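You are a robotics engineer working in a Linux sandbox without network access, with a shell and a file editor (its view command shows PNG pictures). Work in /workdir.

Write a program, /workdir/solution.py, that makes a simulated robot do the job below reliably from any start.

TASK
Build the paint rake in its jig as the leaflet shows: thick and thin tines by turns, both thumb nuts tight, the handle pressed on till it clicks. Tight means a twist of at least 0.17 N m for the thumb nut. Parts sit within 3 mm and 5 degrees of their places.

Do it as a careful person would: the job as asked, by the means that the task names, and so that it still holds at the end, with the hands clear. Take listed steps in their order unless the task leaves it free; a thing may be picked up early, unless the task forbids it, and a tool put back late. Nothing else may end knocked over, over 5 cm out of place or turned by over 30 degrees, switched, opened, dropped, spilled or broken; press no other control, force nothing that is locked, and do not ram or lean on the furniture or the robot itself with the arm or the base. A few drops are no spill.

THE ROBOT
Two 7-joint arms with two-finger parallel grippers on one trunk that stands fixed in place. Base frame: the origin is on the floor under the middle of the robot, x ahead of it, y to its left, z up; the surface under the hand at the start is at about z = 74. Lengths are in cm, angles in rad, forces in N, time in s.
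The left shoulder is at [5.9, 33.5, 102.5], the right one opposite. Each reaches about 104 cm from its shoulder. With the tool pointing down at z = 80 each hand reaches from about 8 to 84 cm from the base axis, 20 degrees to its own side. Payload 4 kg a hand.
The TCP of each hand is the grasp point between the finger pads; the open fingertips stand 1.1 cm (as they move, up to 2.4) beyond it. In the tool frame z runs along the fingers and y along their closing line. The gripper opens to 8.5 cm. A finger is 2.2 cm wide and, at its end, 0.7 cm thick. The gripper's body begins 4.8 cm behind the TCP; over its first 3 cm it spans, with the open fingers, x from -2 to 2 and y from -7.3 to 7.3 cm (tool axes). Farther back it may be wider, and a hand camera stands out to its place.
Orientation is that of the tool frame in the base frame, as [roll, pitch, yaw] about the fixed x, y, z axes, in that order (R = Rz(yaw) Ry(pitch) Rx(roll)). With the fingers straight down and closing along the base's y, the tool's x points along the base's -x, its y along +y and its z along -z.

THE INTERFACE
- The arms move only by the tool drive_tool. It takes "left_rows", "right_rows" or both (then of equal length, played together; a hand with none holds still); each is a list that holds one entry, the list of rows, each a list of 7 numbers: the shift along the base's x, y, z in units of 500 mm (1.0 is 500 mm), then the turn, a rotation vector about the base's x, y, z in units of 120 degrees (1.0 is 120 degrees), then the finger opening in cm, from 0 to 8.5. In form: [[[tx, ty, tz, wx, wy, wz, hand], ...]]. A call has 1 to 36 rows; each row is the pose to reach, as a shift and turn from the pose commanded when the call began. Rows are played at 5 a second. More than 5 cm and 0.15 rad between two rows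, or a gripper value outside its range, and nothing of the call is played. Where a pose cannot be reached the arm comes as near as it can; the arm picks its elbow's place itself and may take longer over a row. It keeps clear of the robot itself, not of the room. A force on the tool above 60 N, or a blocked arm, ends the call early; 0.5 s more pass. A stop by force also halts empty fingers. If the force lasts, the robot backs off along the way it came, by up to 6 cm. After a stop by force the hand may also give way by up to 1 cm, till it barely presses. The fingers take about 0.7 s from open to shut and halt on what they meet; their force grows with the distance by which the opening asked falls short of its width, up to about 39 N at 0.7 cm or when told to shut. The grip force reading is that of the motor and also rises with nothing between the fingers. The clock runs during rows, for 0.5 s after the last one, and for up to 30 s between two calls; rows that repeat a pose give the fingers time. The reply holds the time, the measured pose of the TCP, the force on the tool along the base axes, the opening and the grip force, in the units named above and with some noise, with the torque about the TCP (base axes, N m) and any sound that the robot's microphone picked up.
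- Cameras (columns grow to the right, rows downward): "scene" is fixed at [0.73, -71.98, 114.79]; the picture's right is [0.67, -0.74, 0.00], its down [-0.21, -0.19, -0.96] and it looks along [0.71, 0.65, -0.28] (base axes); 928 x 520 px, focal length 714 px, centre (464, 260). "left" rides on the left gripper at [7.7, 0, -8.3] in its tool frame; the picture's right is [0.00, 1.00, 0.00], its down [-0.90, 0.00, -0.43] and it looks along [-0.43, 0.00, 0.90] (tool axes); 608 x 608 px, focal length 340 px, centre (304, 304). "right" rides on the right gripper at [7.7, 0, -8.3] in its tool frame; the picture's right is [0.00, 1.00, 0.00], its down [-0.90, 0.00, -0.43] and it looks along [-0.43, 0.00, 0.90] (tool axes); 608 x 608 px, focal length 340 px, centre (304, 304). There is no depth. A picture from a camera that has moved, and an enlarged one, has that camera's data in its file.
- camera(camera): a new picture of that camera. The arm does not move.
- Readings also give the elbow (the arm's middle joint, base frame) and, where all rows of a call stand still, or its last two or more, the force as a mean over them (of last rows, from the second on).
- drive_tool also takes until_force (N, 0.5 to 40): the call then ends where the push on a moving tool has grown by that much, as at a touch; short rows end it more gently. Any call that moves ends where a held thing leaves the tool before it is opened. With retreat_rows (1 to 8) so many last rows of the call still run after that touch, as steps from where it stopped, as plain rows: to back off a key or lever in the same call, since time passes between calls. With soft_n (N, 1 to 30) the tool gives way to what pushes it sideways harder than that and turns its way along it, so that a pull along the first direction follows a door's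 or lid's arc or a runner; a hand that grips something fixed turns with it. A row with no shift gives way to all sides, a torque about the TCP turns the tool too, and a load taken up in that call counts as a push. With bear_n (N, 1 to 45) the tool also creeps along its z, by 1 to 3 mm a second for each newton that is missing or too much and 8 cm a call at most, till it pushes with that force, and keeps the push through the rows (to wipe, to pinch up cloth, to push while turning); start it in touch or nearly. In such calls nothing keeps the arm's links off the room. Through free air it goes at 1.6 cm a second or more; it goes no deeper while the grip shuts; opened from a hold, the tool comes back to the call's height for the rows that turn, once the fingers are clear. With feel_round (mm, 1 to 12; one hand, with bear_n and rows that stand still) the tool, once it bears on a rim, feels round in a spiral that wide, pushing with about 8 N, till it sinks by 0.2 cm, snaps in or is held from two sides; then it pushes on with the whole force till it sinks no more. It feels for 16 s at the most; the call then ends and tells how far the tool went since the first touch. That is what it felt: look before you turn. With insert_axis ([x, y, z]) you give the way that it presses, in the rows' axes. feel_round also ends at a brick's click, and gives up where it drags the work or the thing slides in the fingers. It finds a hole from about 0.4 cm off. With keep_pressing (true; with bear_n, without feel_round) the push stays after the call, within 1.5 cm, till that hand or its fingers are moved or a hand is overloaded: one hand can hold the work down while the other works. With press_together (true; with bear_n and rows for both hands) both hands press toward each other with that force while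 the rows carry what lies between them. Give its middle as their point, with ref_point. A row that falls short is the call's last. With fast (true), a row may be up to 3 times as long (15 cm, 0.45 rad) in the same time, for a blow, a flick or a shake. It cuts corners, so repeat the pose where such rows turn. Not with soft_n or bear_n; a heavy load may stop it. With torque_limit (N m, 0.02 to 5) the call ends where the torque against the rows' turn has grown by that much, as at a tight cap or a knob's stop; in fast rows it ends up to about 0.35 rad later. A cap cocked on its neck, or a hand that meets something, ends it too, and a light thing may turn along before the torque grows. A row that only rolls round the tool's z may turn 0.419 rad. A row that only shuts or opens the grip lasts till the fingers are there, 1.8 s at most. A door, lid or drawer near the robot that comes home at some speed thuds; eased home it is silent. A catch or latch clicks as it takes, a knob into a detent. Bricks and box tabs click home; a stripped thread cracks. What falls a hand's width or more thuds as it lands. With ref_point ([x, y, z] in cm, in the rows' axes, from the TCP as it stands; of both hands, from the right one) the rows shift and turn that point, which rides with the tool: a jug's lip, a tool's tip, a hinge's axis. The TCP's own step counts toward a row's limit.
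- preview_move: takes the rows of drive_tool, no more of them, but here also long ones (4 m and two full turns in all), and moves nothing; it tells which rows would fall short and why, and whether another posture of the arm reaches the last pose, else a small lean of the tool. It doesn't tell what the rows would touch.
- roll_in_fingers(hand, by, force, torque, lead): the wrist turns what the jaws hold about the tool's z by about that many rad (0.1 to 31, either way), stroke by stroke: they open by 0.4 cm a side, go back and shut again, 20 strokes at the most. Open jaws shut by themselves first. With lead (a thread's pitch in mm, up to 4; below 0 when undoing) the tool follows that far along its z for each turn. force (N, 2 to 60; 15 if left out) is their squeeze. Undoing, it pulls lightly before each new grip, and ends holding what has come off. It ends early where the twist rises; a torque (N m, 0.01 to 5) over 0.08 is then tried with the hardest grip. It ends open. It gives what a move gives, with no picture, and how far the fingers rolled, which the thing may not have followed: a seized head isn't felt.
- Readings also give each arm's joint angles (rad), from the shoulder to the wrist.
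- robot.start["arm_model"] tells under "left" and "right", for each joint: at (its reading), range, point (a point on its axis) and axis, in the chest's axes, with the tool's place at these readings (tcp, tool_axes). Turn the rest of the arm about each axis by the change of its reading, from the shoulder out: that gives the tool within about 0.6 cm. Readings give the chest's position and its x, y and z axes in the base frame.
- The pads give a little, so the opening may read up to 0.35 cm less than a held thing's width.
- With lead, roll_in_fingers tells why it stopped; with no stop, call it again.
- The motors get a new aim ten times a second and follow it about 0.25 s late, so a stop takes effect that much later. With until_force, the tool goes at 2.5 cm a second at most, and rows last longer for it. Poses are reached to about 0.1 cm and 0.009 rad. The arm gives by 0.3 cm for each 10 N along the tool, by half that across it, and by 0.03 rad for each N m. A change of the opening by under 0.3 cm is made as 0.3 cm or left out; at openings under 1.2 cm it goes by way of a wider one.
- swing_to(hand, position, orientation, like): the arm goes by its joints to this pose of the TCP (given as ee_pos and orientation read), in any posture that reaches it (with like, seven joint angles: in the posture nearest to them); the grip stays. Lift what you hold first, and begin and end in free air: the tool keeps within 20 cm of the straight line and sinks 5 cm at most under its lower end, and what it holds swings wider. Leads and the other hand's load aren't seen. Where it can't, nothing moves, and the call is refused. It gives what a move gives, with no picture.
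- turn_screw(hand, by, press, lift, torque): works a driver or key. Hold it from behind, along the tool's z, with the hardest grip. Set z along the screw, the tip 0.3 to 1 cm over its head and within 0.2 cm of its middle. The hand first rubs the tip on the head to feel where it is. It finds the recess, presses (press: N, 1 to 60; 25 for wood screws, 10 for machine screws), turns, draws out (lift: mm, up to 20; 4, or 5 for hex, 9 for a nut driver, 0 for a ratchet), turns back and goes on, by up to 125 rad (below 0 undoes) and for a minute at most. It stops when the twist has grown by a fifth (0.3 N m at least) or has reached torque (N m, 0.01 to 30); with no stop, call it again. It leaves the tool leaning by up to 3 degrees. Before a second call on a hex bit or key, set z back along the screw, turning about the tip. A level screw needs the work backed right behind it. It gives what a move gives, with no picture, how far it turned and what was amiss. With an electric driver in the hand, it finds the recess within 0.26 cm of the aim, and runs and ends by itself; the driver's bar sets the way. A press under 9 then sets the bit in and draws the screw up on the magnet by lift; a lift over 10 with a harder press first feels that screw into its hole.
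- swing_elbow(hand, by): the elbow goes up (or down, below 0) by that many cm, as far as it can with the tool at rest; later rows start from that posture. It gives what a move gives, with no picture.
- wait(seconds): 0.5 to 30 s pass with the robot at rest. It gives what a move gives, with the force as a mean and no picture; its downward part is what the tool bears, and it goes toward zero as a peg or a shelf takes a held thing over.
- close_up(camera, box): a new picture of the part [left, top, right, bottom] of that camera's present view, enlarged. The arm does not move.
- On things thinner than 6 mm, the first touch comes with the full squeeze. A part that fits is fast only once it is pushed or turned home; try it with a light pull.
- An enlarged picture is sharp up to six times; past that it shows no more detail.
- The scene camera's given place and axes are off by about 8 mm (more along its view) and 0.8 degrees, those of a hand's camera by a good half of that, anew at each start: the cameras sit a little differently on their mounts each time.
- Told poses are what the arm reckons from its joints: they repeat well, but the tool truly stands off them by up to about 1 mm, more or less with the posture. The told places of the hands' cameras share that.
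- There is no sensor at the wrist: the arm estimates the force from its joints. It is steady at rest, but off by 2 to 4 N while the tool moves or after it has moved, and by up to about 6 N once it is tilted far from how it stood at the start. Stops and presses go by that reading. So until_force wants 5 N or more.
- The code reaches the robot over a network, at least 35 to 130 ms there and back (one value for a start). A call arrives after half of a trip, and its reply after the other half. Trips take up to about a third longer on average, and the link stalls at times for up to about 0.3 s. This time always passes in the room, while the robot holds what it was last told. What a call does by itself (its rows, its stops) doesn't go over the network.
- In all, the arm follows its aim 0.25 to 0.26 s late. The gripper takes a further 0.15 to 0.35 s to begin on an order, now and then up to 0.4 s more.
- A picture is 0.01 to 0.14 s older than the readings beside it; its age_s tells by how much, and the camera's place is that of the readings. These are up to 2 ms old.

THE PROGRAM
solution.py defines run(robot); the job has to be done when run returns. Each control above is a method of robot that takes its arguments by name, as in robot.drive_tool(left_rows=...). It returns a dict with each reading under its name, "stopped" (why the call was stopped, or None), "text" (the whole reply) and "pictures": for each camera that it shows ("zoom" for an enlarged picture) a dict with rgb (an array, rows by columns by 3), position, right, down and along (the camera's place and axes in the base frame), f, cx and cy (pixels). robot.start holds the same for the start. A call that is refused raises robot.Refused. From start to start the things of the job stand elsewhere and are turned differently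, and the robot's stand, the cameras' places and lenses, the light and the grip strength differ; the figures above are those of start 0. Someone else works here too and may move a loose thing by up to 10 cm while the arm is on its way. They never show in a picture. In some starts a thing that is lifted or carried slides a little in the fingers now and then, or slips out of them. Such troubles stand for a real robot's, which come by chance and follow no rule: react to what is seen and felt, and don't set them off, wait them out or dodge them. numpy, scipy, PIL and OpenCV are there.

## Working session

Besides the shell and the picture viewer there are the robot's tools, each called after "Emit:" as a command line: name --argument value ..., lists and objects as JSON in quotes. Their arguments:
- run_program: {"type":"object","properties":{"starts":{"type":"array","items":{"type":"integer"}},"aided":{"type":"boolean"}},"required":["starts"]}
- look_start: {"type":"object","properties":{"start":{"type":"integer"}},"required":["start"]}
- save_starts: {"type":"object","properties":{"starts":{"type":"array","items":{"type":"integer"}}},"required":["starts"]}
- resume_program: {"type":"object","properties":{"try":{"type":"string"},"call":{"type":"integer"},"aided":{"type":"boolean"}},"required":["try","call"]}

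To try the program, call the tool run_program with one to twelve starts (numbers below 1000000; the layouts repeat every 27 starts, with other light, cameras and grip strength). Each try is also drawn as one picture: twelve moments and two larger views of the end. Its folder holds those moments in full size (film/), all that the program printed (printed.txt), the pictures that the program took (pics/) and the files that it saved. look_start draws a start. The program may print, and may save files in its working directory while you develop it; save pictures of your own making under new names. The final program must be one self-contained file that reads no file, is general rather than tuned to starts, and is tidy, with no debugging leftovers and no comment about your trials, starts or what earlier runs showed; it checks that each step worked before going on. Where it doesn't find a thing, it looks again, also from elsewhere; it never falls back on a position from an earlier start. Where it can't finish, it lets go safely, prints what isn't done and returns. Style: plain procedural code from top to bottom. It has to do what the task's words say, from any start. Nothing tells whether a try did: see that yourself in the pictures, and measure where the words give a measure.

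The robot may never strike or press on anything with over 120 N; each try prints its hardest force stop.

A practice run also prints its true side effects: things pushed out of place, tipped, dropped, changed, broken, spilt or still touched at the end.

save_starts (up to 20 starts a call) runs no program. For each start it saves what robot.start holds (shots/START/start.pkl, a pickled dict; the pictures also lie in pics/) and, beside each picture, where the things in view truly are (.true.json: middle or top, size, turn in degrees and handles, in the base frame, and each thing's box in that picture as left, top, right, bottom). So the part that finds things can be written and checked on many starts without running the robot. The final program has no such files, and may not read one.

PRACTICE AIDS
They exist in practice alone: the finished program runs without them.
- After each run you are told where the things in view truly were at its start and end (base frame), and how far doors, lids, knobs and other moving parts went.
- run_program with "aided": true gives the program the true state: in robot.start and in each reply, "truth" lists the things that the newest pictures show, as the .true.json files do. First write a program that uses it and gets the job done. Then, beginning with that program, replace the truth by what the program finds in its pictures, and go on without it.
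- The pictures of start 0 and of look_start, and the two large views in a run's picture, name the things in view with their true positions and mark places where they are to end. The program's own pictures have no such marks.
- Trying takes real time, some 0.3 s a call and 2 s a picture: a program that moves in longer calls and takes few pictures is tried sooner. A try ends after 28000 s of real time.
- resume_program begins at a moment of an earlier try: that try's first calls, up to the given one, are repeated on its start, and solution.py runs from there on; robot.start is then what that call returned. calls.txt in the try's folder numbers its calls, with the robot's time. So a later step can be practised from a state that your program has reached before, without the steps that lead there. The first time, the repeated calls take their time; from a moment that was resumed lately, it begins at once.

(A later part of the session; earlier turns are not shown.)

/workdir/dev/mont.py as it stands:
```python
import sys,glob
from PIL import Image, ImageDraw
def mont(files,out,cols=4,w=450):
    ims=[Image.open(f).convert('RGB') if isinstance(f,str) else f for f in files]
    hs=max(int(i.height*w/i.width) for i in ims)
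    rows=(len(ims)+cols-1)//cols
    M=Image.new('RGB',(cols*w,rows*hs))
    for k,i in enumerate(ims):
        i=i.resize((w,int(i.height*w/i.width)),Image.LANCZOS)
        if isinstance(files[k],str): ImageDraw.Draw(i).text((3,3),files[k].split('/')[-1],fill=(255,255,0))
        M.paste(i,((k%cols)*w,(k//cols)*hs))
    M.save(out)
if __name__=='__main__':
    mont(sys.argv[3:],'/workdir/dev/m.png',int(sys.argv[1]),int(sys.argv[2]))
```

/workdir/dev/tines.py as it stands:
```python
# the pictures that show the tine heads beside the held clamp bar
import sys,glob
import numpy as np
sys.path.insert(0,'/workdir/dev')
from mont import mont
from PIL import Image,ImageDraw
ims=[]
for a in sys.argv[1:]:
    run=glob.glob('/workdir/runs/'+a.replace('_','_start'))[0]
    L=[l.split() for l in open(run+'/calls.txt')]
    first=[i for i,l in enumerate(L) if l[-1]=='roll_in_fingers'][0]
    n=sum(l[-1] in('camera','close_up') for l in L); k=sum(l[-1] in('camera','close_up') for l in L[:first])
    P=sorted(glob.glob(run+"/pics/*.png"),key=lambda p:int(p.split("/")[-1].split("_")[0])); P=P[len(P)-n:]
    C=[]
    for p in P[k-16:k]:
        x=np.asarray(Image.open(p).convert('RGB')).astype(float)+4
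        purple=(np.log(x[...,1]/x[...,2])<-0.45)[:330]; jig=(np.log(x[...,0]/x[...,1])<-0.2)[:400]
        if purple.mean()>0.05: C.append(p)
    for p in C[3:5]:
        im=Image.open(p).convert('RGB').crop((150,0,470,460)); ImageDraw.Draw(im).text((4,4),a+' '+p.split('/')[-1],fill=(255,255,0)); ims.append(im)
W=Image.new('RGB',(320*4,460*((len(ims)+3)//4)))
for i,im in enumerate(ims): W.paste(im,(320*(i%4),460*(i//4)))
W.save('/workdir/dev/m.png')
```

View /workdir/dev/m.png

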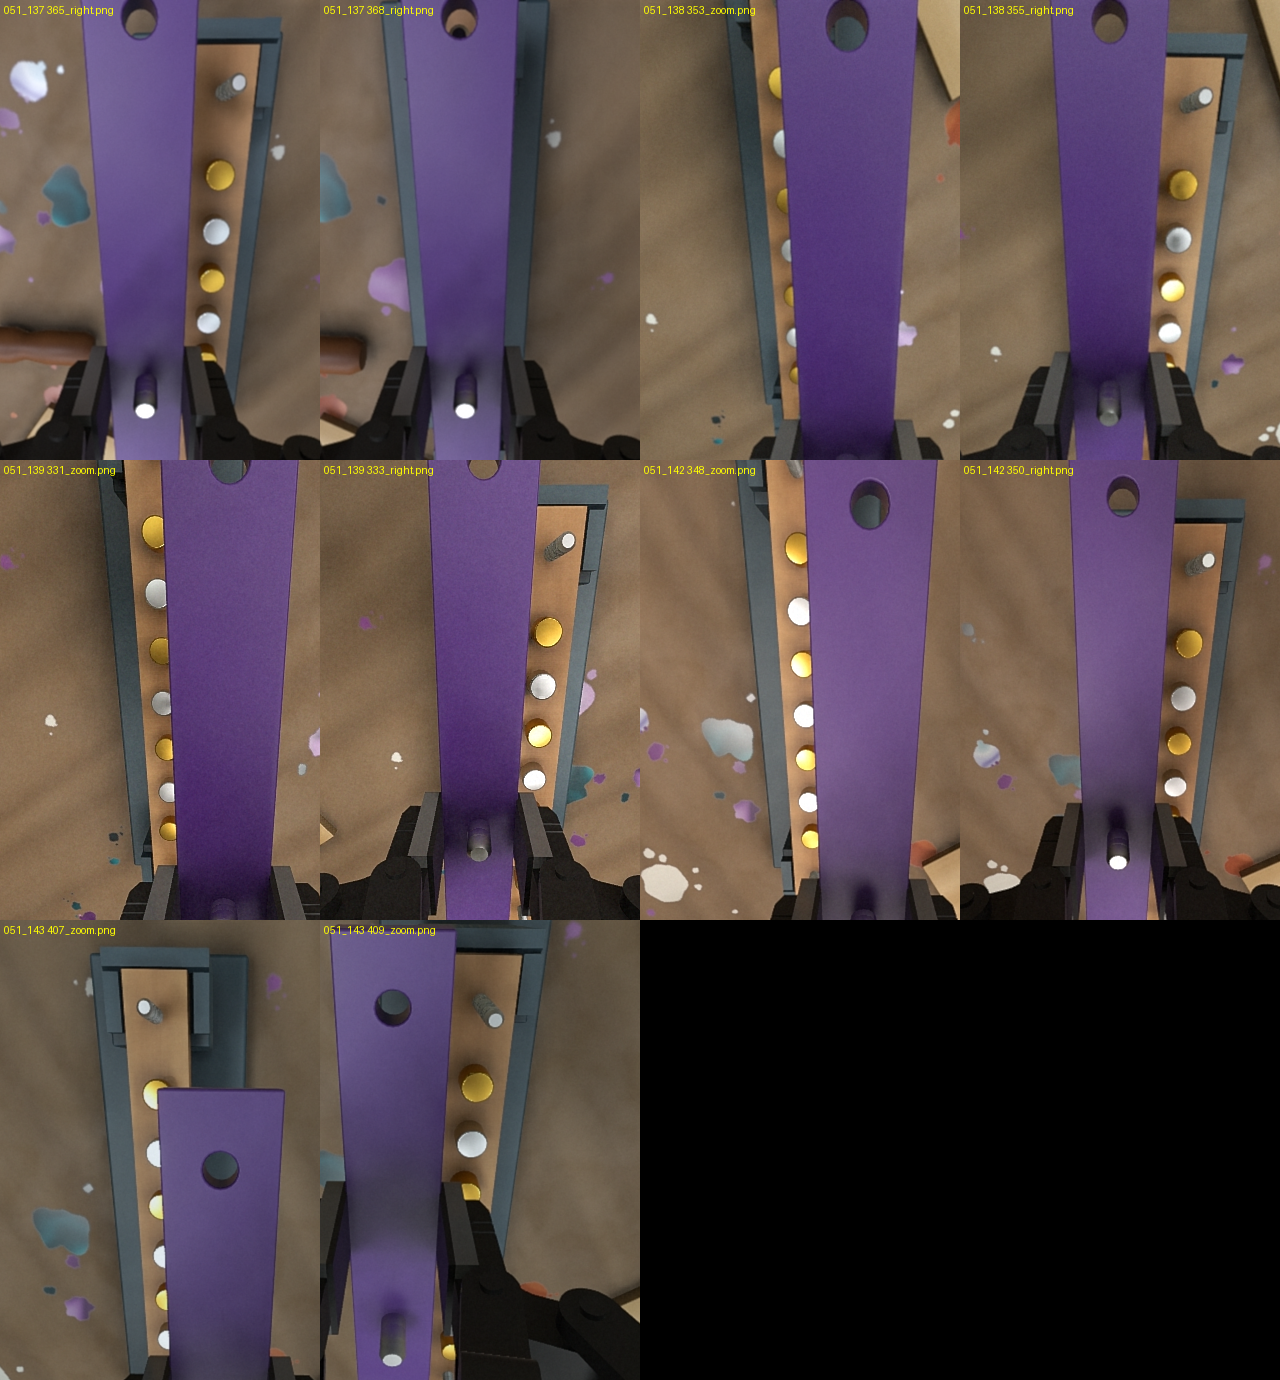

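```bash
cd /workdir && cp runs/051_start137/pics/363_*.png dev/m.png; cmp solution.py final_050.py && echo same
```

```text
same
cp: cannot stat 'runs/051_start137/pics/363_*.png': No such file or directory
```

View /workdir/dev/m.png

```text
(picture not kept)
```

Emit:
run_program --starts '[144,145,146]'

```text
start 144: the program ran to its end; ended at 1154 s after 629 calls; force stops 0; side effects: none; picture: runs/052_start144/film.png
truly, at the start (base frame, cm): rake jig middle [53.5, -0.7, 77.3], turned 25.0 degrees; rake spine middle [50.8, -34.2, 77.1], turned 104.0 degrees; thick tine middle [57.5, 26.4, 77.6], turned -90.0 degrees; thin tine middle [62.5, 39.6, 77.6], turned -90.0 degrees; thick tine middle [57.5, 39.6, 77.6], turned -90.0 degrees; thin tine middle [62.5, 30.8, 77.6], turned -90.0 degrees; thick tine middle [62.5, 35.2, 77.6], turned -90.0 degrees; thin tine middle [57.5, 30.8, 77.6], turned -90.0 degrees; thick tine middle [57.5, 35.2, 77.6], turned -90.0 degrees; clamp bar middle [59.4, -26.4, 76.1], turned -94.0 degrees; thumb nut middle [71.9, -21.0, 75.3], turned 109.0 degrees; thumb nut middle [64.6, -23.6, 75.5], turned -171.0 degrees; rake handle middle [64.0, -45.8, 75.4], turned 87.0 degrees; parts board middle [61.0, -26.5, 74.4], turned -94.0 degrees; parts board middle [60.5, 33.0, 76.5], turned -90.0 degrees; paint-stained t-shirt middle [66.0, 58.5, 79.4], its own corners (two of the hem, then the upper outer ends) [[68.1, 67.9, 74.2], [67.7, 64.2, 74.1], [58.2, 68.3, 76.1], [64.4, 68.0, 74.2]], the middle of its top edge [66.2, 53.6, 83.9], 12% lying open
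truly, at the end (base frame, cm): rake jig middle [53.5, -0.7, 77.3], turned 25.0 degrees; rake spine middle [53.4, -0.7, 82.0], turned 25.0 degrees; thick tine middle [46.9, -3.7, 79.7], turned -21.0 degrees; thin tine middle [53.4, -0.7, 79.7], turned -19.0 degrees; thin tine middle [57.7, 1.4, 79.7], turned -35.0 degrees; thick tine middle [55.6, 0.3, 79.7], turned -26.0 degrees; thin tine middle [49.0, -2.7, 79.7], turned -21.0 degrees; thick tine middle [51.3, -1.7, 79.7], turned -23.0 degrees; clamp bar middle [53.4, -0.6, 83.4], turned -155.0 degrees; thumb nut middle [62.7, 3.6, 83.8], turned 103.0 degrees; thumb nut middle [44.2, -5.0, 83.8], turned 132.0 degrees; rake handle middle [53.4, -0.6, 87.1], turned -169.0 degrees; parts board middle [60.5, 33.0, 76.5], turned -90.0 degrees; parts board middle [61.0, -26.5, 74.4], turned -94.0 degrees; paint-stained t-shirt middle [66.0, 58.5, 79.4], its own corners (two of the hem, then the upper outer ends) [[68.1, 67.9, 74.2], [67.7, 64.2, 74.1], [58.2, 68.3, 76.1], [64.4, 68.0, 74.2]], the middle of its top edge [66.2, 53.6, 83.9], 12% lying open
At 290 s: the thin tine slipped out of the fingers.
The rake is built.

start 145: the program ran to its end; ended at 1161 s after 600 calls; force stops 0; side effects: none; picture: runs/052_start145/film.png
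truly, at the start (base frame, cm): rake jig middle [62.6, 11.9, 77.3], turned -141.0 degrees; rake spine middle [59.4, -20.1, 77.1], turned 84.0 degrees; thick tine middle [62.5, 31.4, 77.6], turned -90.0 degrees; thin tine middle [67.5, 44.6, 77.6], turned -90.0 degrees; thick tine middle [62.5, 44.6, 77.6], turned -90.0 degrees; thin tine middle [67.5, 35.8, 77.6], turned -90.0 degrees; thick tine middle [67.5, 40.2, 77.6], turned -90.0 degrees; thin tine middle [62.5, 35.8, 77.6], turned -90.0 degrees; thick tine middle [62.5, 40.2, 77.6], turned -90.0 degrees; clamp bar middle [65.8, -21.8, 76.1], turned -87.0 degrees; thumb nut middle [75.8, -13.0, 75.5], turned 31.0 degrees; thumb nut middle [72.5, -20.3, 75.5], turned -128.0 degrees; rake handle middle [72.7, -32.7, 76.2], turned -52.0 degrees; parts board middle [65.5, 38.0, 76.5], turned -90.0 degrees; parts board middle [67.5, -21.7, 74.4], turned -87.0 degrees
truly, at the end (base frame, cm): rake jig middle [62.0, 11.5, 77.3], turned -141.0 degrees; rake spine middle [62.0, 11.4, 82.0], turned 39.0 degrees; thin tine middle [65.7, 14.5, 79.7], turned -6.0 degrees; thick tine middle [67.6, 16.0, 79.7], turned -16.0 degrees; thick tine middle [63.8, 13.0, 79.7], turned -5.0 degrees; thin tine middle [62.0, 11.4, 79.7], turned -6.0 degrees; thick tine middle [60.1, 9.9, 79.7], turned -6.0 degrees; clamp bar middle [61.9, 11.4, 83.4], turned -141.0 degrees; thumb nut middle [69.9, 17.9, 83.8], turned 124.0 degrees; thumb nut middle [54.1, 5.0, 83.8], turned -159.0 degrees; rake handle middle [61.9, 11.4, 87.1], turned -102.0 degrees; parts board middle [65.5, 38.0, 76.5], turned -90.0 degrees; parts board middle [67.5, -21.7, 74.4], turned -87.0 degrees; paint-stained t-shirt middle [71.0, 63.5, 79.4], its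 own corners (two of the hem, then the upper outer ends) [[73.1, 72.9, 74.2], [72.7, 69.2, 74.1], [63.2, 73.4, 76.1], [69.4, 73.0, 74.2]], the middle of its top edge [71.1, 58.6, 83.9], 12% lying open
The rake is built.

start 146: the program ran to its end; ended at 1246 s after 677 calls; force stops 0; side effects: none; picture: runs/052_start146/film.png
truly, at the start (base frame, cm): rake jig middle [54.4, 9.7, 77.3], turned -9.0 degrees; rake spine middle [55.9, -36.3, 77.1], turned 99.0 degrees; thick tine middle [57.5, 26.4, 77.6], turned -90.0 degrees; thin tine middle [62.5, 39.6, 77.6], turned -90.0 degrees; thick tine middle [57.5, 39.6, 77.6], turned -90.0 degrees; thin tine middle [62.5, 30.8, 77.6], turned -90.0 degrees; thick tine middle [62.5, 35.2, 77.6], turned -90.0 degrees; thin tine middle [57.5, 30.8, 77.6], turned -90.0 degrees; thick tine middle [57.5, 35.2, 77.6], turned -90.0 degrees; clamp bar middle [61.7, -25.1, 76.1], turned -87.0 degrees; thumb nut middle [68.2, -12.5, 75.5], turned 139.0 degrees; thumb nut middle [66.3, -18.4, 75.5], turned 108.0 degrees; rake handle middle [67.8, -28.7, 76.3], turned -81.0 degrees; parts board middle [60.5, 33.0, 76.5], turned -90.0 degrees; parts board middle [63.4, -25.0, 74.4], turned -87.0 degrees
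truly, at the end (base frame, cm): rake jig middle [54.4, 8.5, 77.3], turned -9.0 degrees; rake spine middle [54.4, 8.6, 82.0], turned -9.0 degrees; thick tine middle [61.5, 7.4, 79.7], turned -47.0 degrees; thin tine middle [49.7, 9.3, 79.7], turned -52.0 degrees; thick tine middle [47.3, 9.6, 79.7], turned -102.0 degrees; thin tine middle [59.2, 7.8, 79.7], turned -52.0 degrees; thick tine middle [56.8, 8.2, 79.7], turned -55.0 degrees; thin tine middle [54.4, 8.5, 79.7], turned -60.0 degrees; thick tine middle [52.1, 8.9, 79.7], turned -55.0 degrees; clamp bar middle [54.5, 8.6, 83.4], turned 171.0 degrees; thumb nut middle [44.3, 10.1, 83.8], turned 20.0 degrees; thumb nut middle [64.5, 7.0, 83.8], turned 128.0 degrees; rake handle middle [54.5, 8.6, 87.1], turned -91.0 degrees; parts board middle [60.3, 33.0, 76.5], turned -90.0 degrees; paint-stained t-shirt middle [66.0, 58.5, 79.4], its own corners (two of the hem, then the upper outer ends) [[68.1, 67.9, 74.2], [67.7, 64.2, 74.1], [58.2, 68.3, 76.1], [64.4, 68.0, 74.2]], the middle of its top edge [66.2, 53.6, 83.9], 12% lying open; parts board middle [63.4, -25.0, 74.4], turned -87.0 degrees
At 130 s: the spine slipped out of the fingers.
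At 1068 s: the handle slipped out of the fingers.
The rake is built.
```

```bash
cd /workdir && sed -i 's/for p in C\[3:5\]:/for p in C[2:5]:/; s/320\*4,460\*((len(ims)+3)\/\/4)/320*5,460*((len(ims)+4)\/\/5)/; s/320\*(i%4),460\*(i\/\/4)/320*(i%5),460*(i\/\/5)/' dev/tines.py && python3 dev/tines.py 051_137 052_144 052_145; cmp solution.py final_050.py && echo same; grep -n "open(\|import " solution.py; cat runs/05[0-2]_start1[2-4]*/printed.txt | grep -v "is built" | sed 's/At [0-9]* s: //' | sort | uniq -c; grep -l slipped runs/05[0-2]_start*/printed.txt | wc -l
```

```text
same
3:from itertools import product
5:import cv2
6:import numpy as np
7:from scipy import ndimage
8:from scipy.optimize import least_squares
9:from scipy.spatial.transform import Rotation
      2 the handle is not where it was.
      1 the handle slipped out of the fingers.
      2 the spine slipped out of the fingers.
      6 the thick tine slipped out of the fingers.
      2 the thin tine slipped out of the fingers.
10
```

View /workdir/dev/m.png

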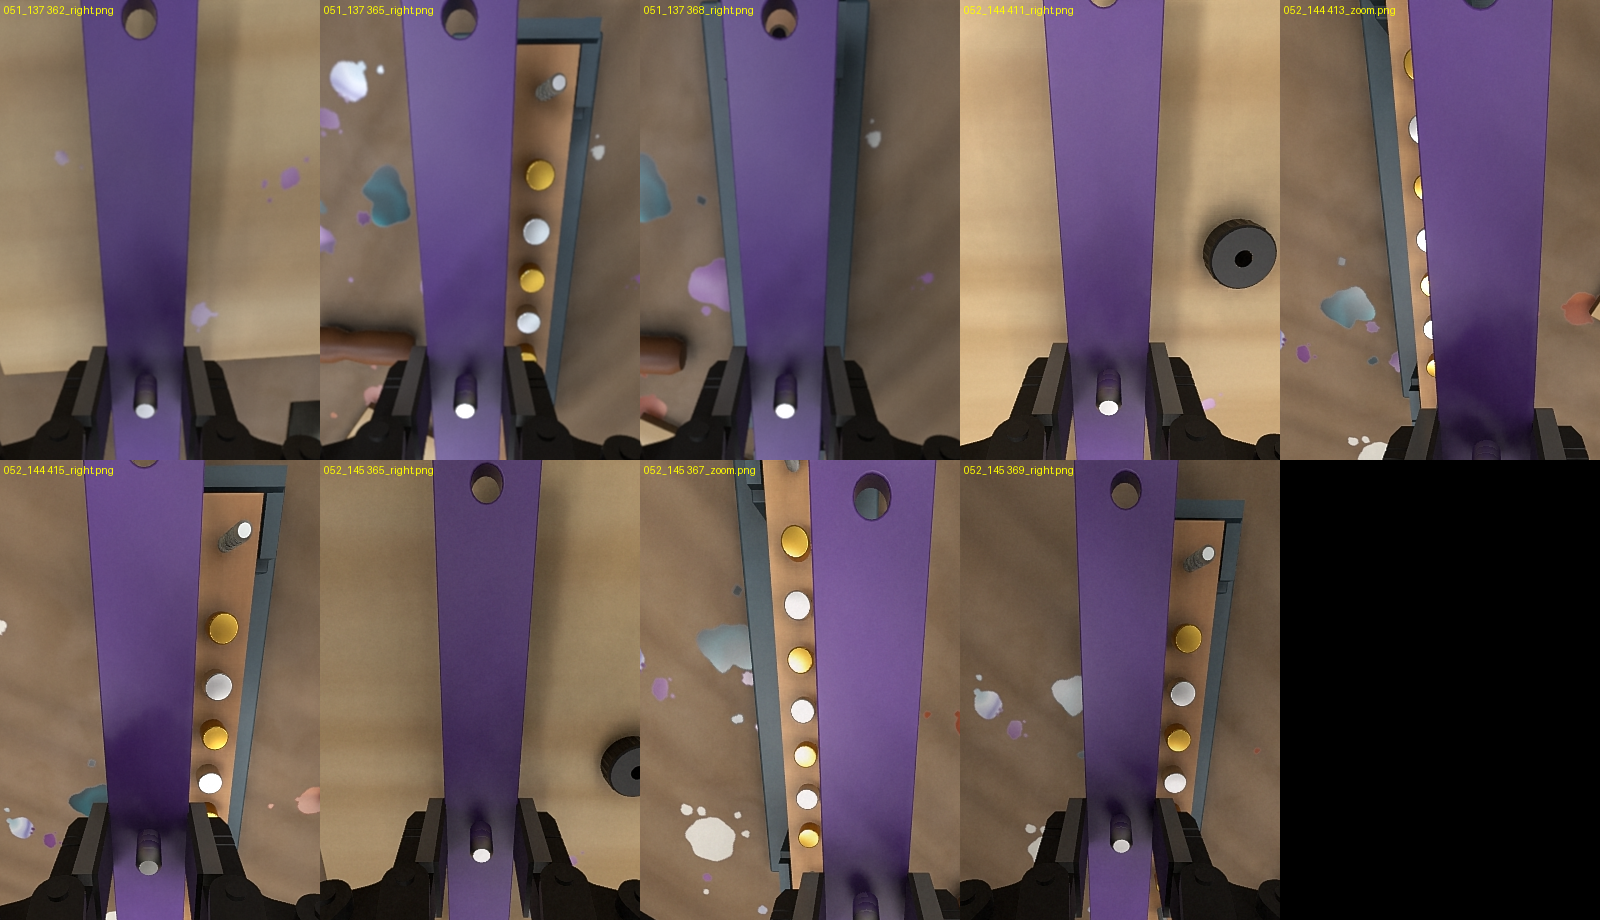

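```bash
cd /workdir && python3 - <<'E'
import sys,glob
sys.path.insert(0,'/workdir/dev')
from mont import mont
from PIL import Image,ImageDraw
P=sorted(glob.glob(f'/workdir/runs/051_start137/pics/*.png'),key=lambda p:int(p.split("/")[-1].split("_")[0]))
P=[p for p in P if int(p.split("/")[-1].split("_")[0])<=362][-24:-3]
ims=[]
for p in P:
    im=Image.open(p).convert('RGB').resize((220,220)); ImageDraw.Draw(im).text((4,4),p.split('/')[-1],fill=(255,255,0)); ims.append(im)
mont(ims,'/workdir/dev/m.png',7,220)
E
```

```text
(no output)
```

View /workdir/dev/m.png

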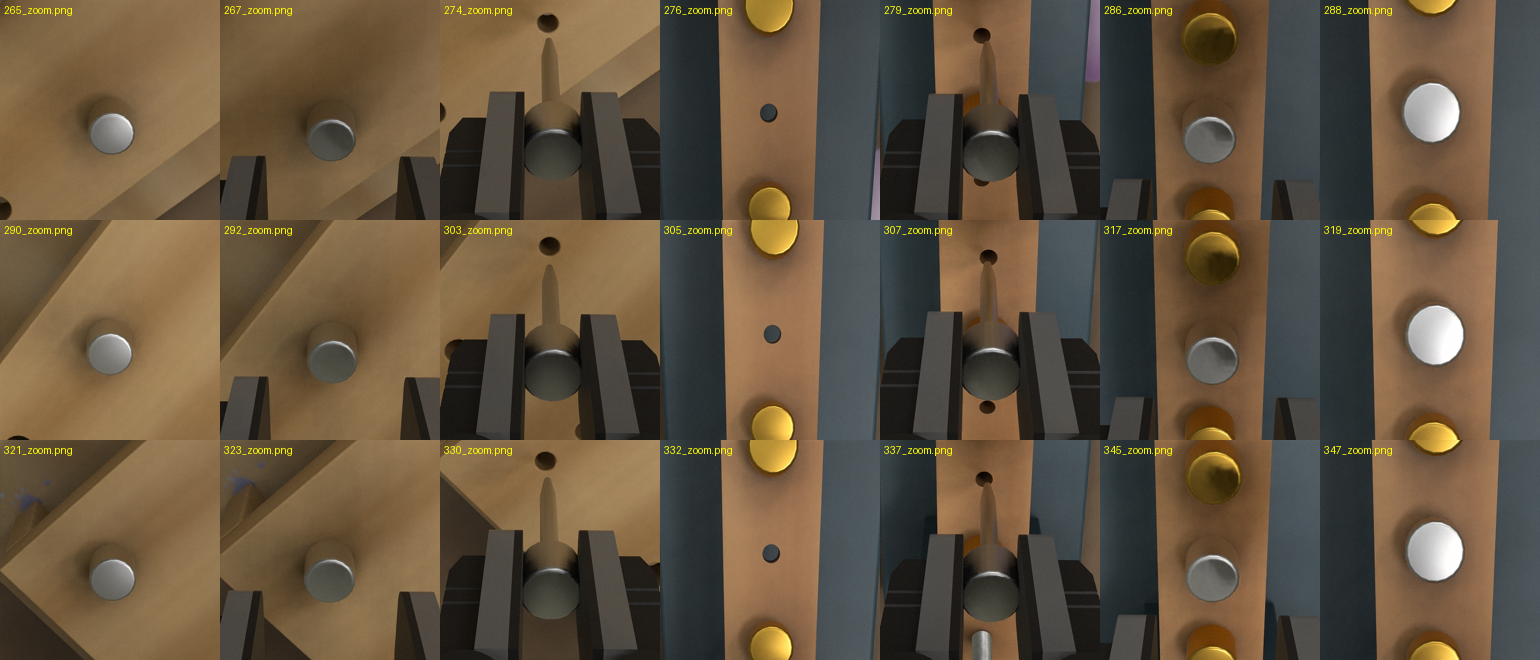

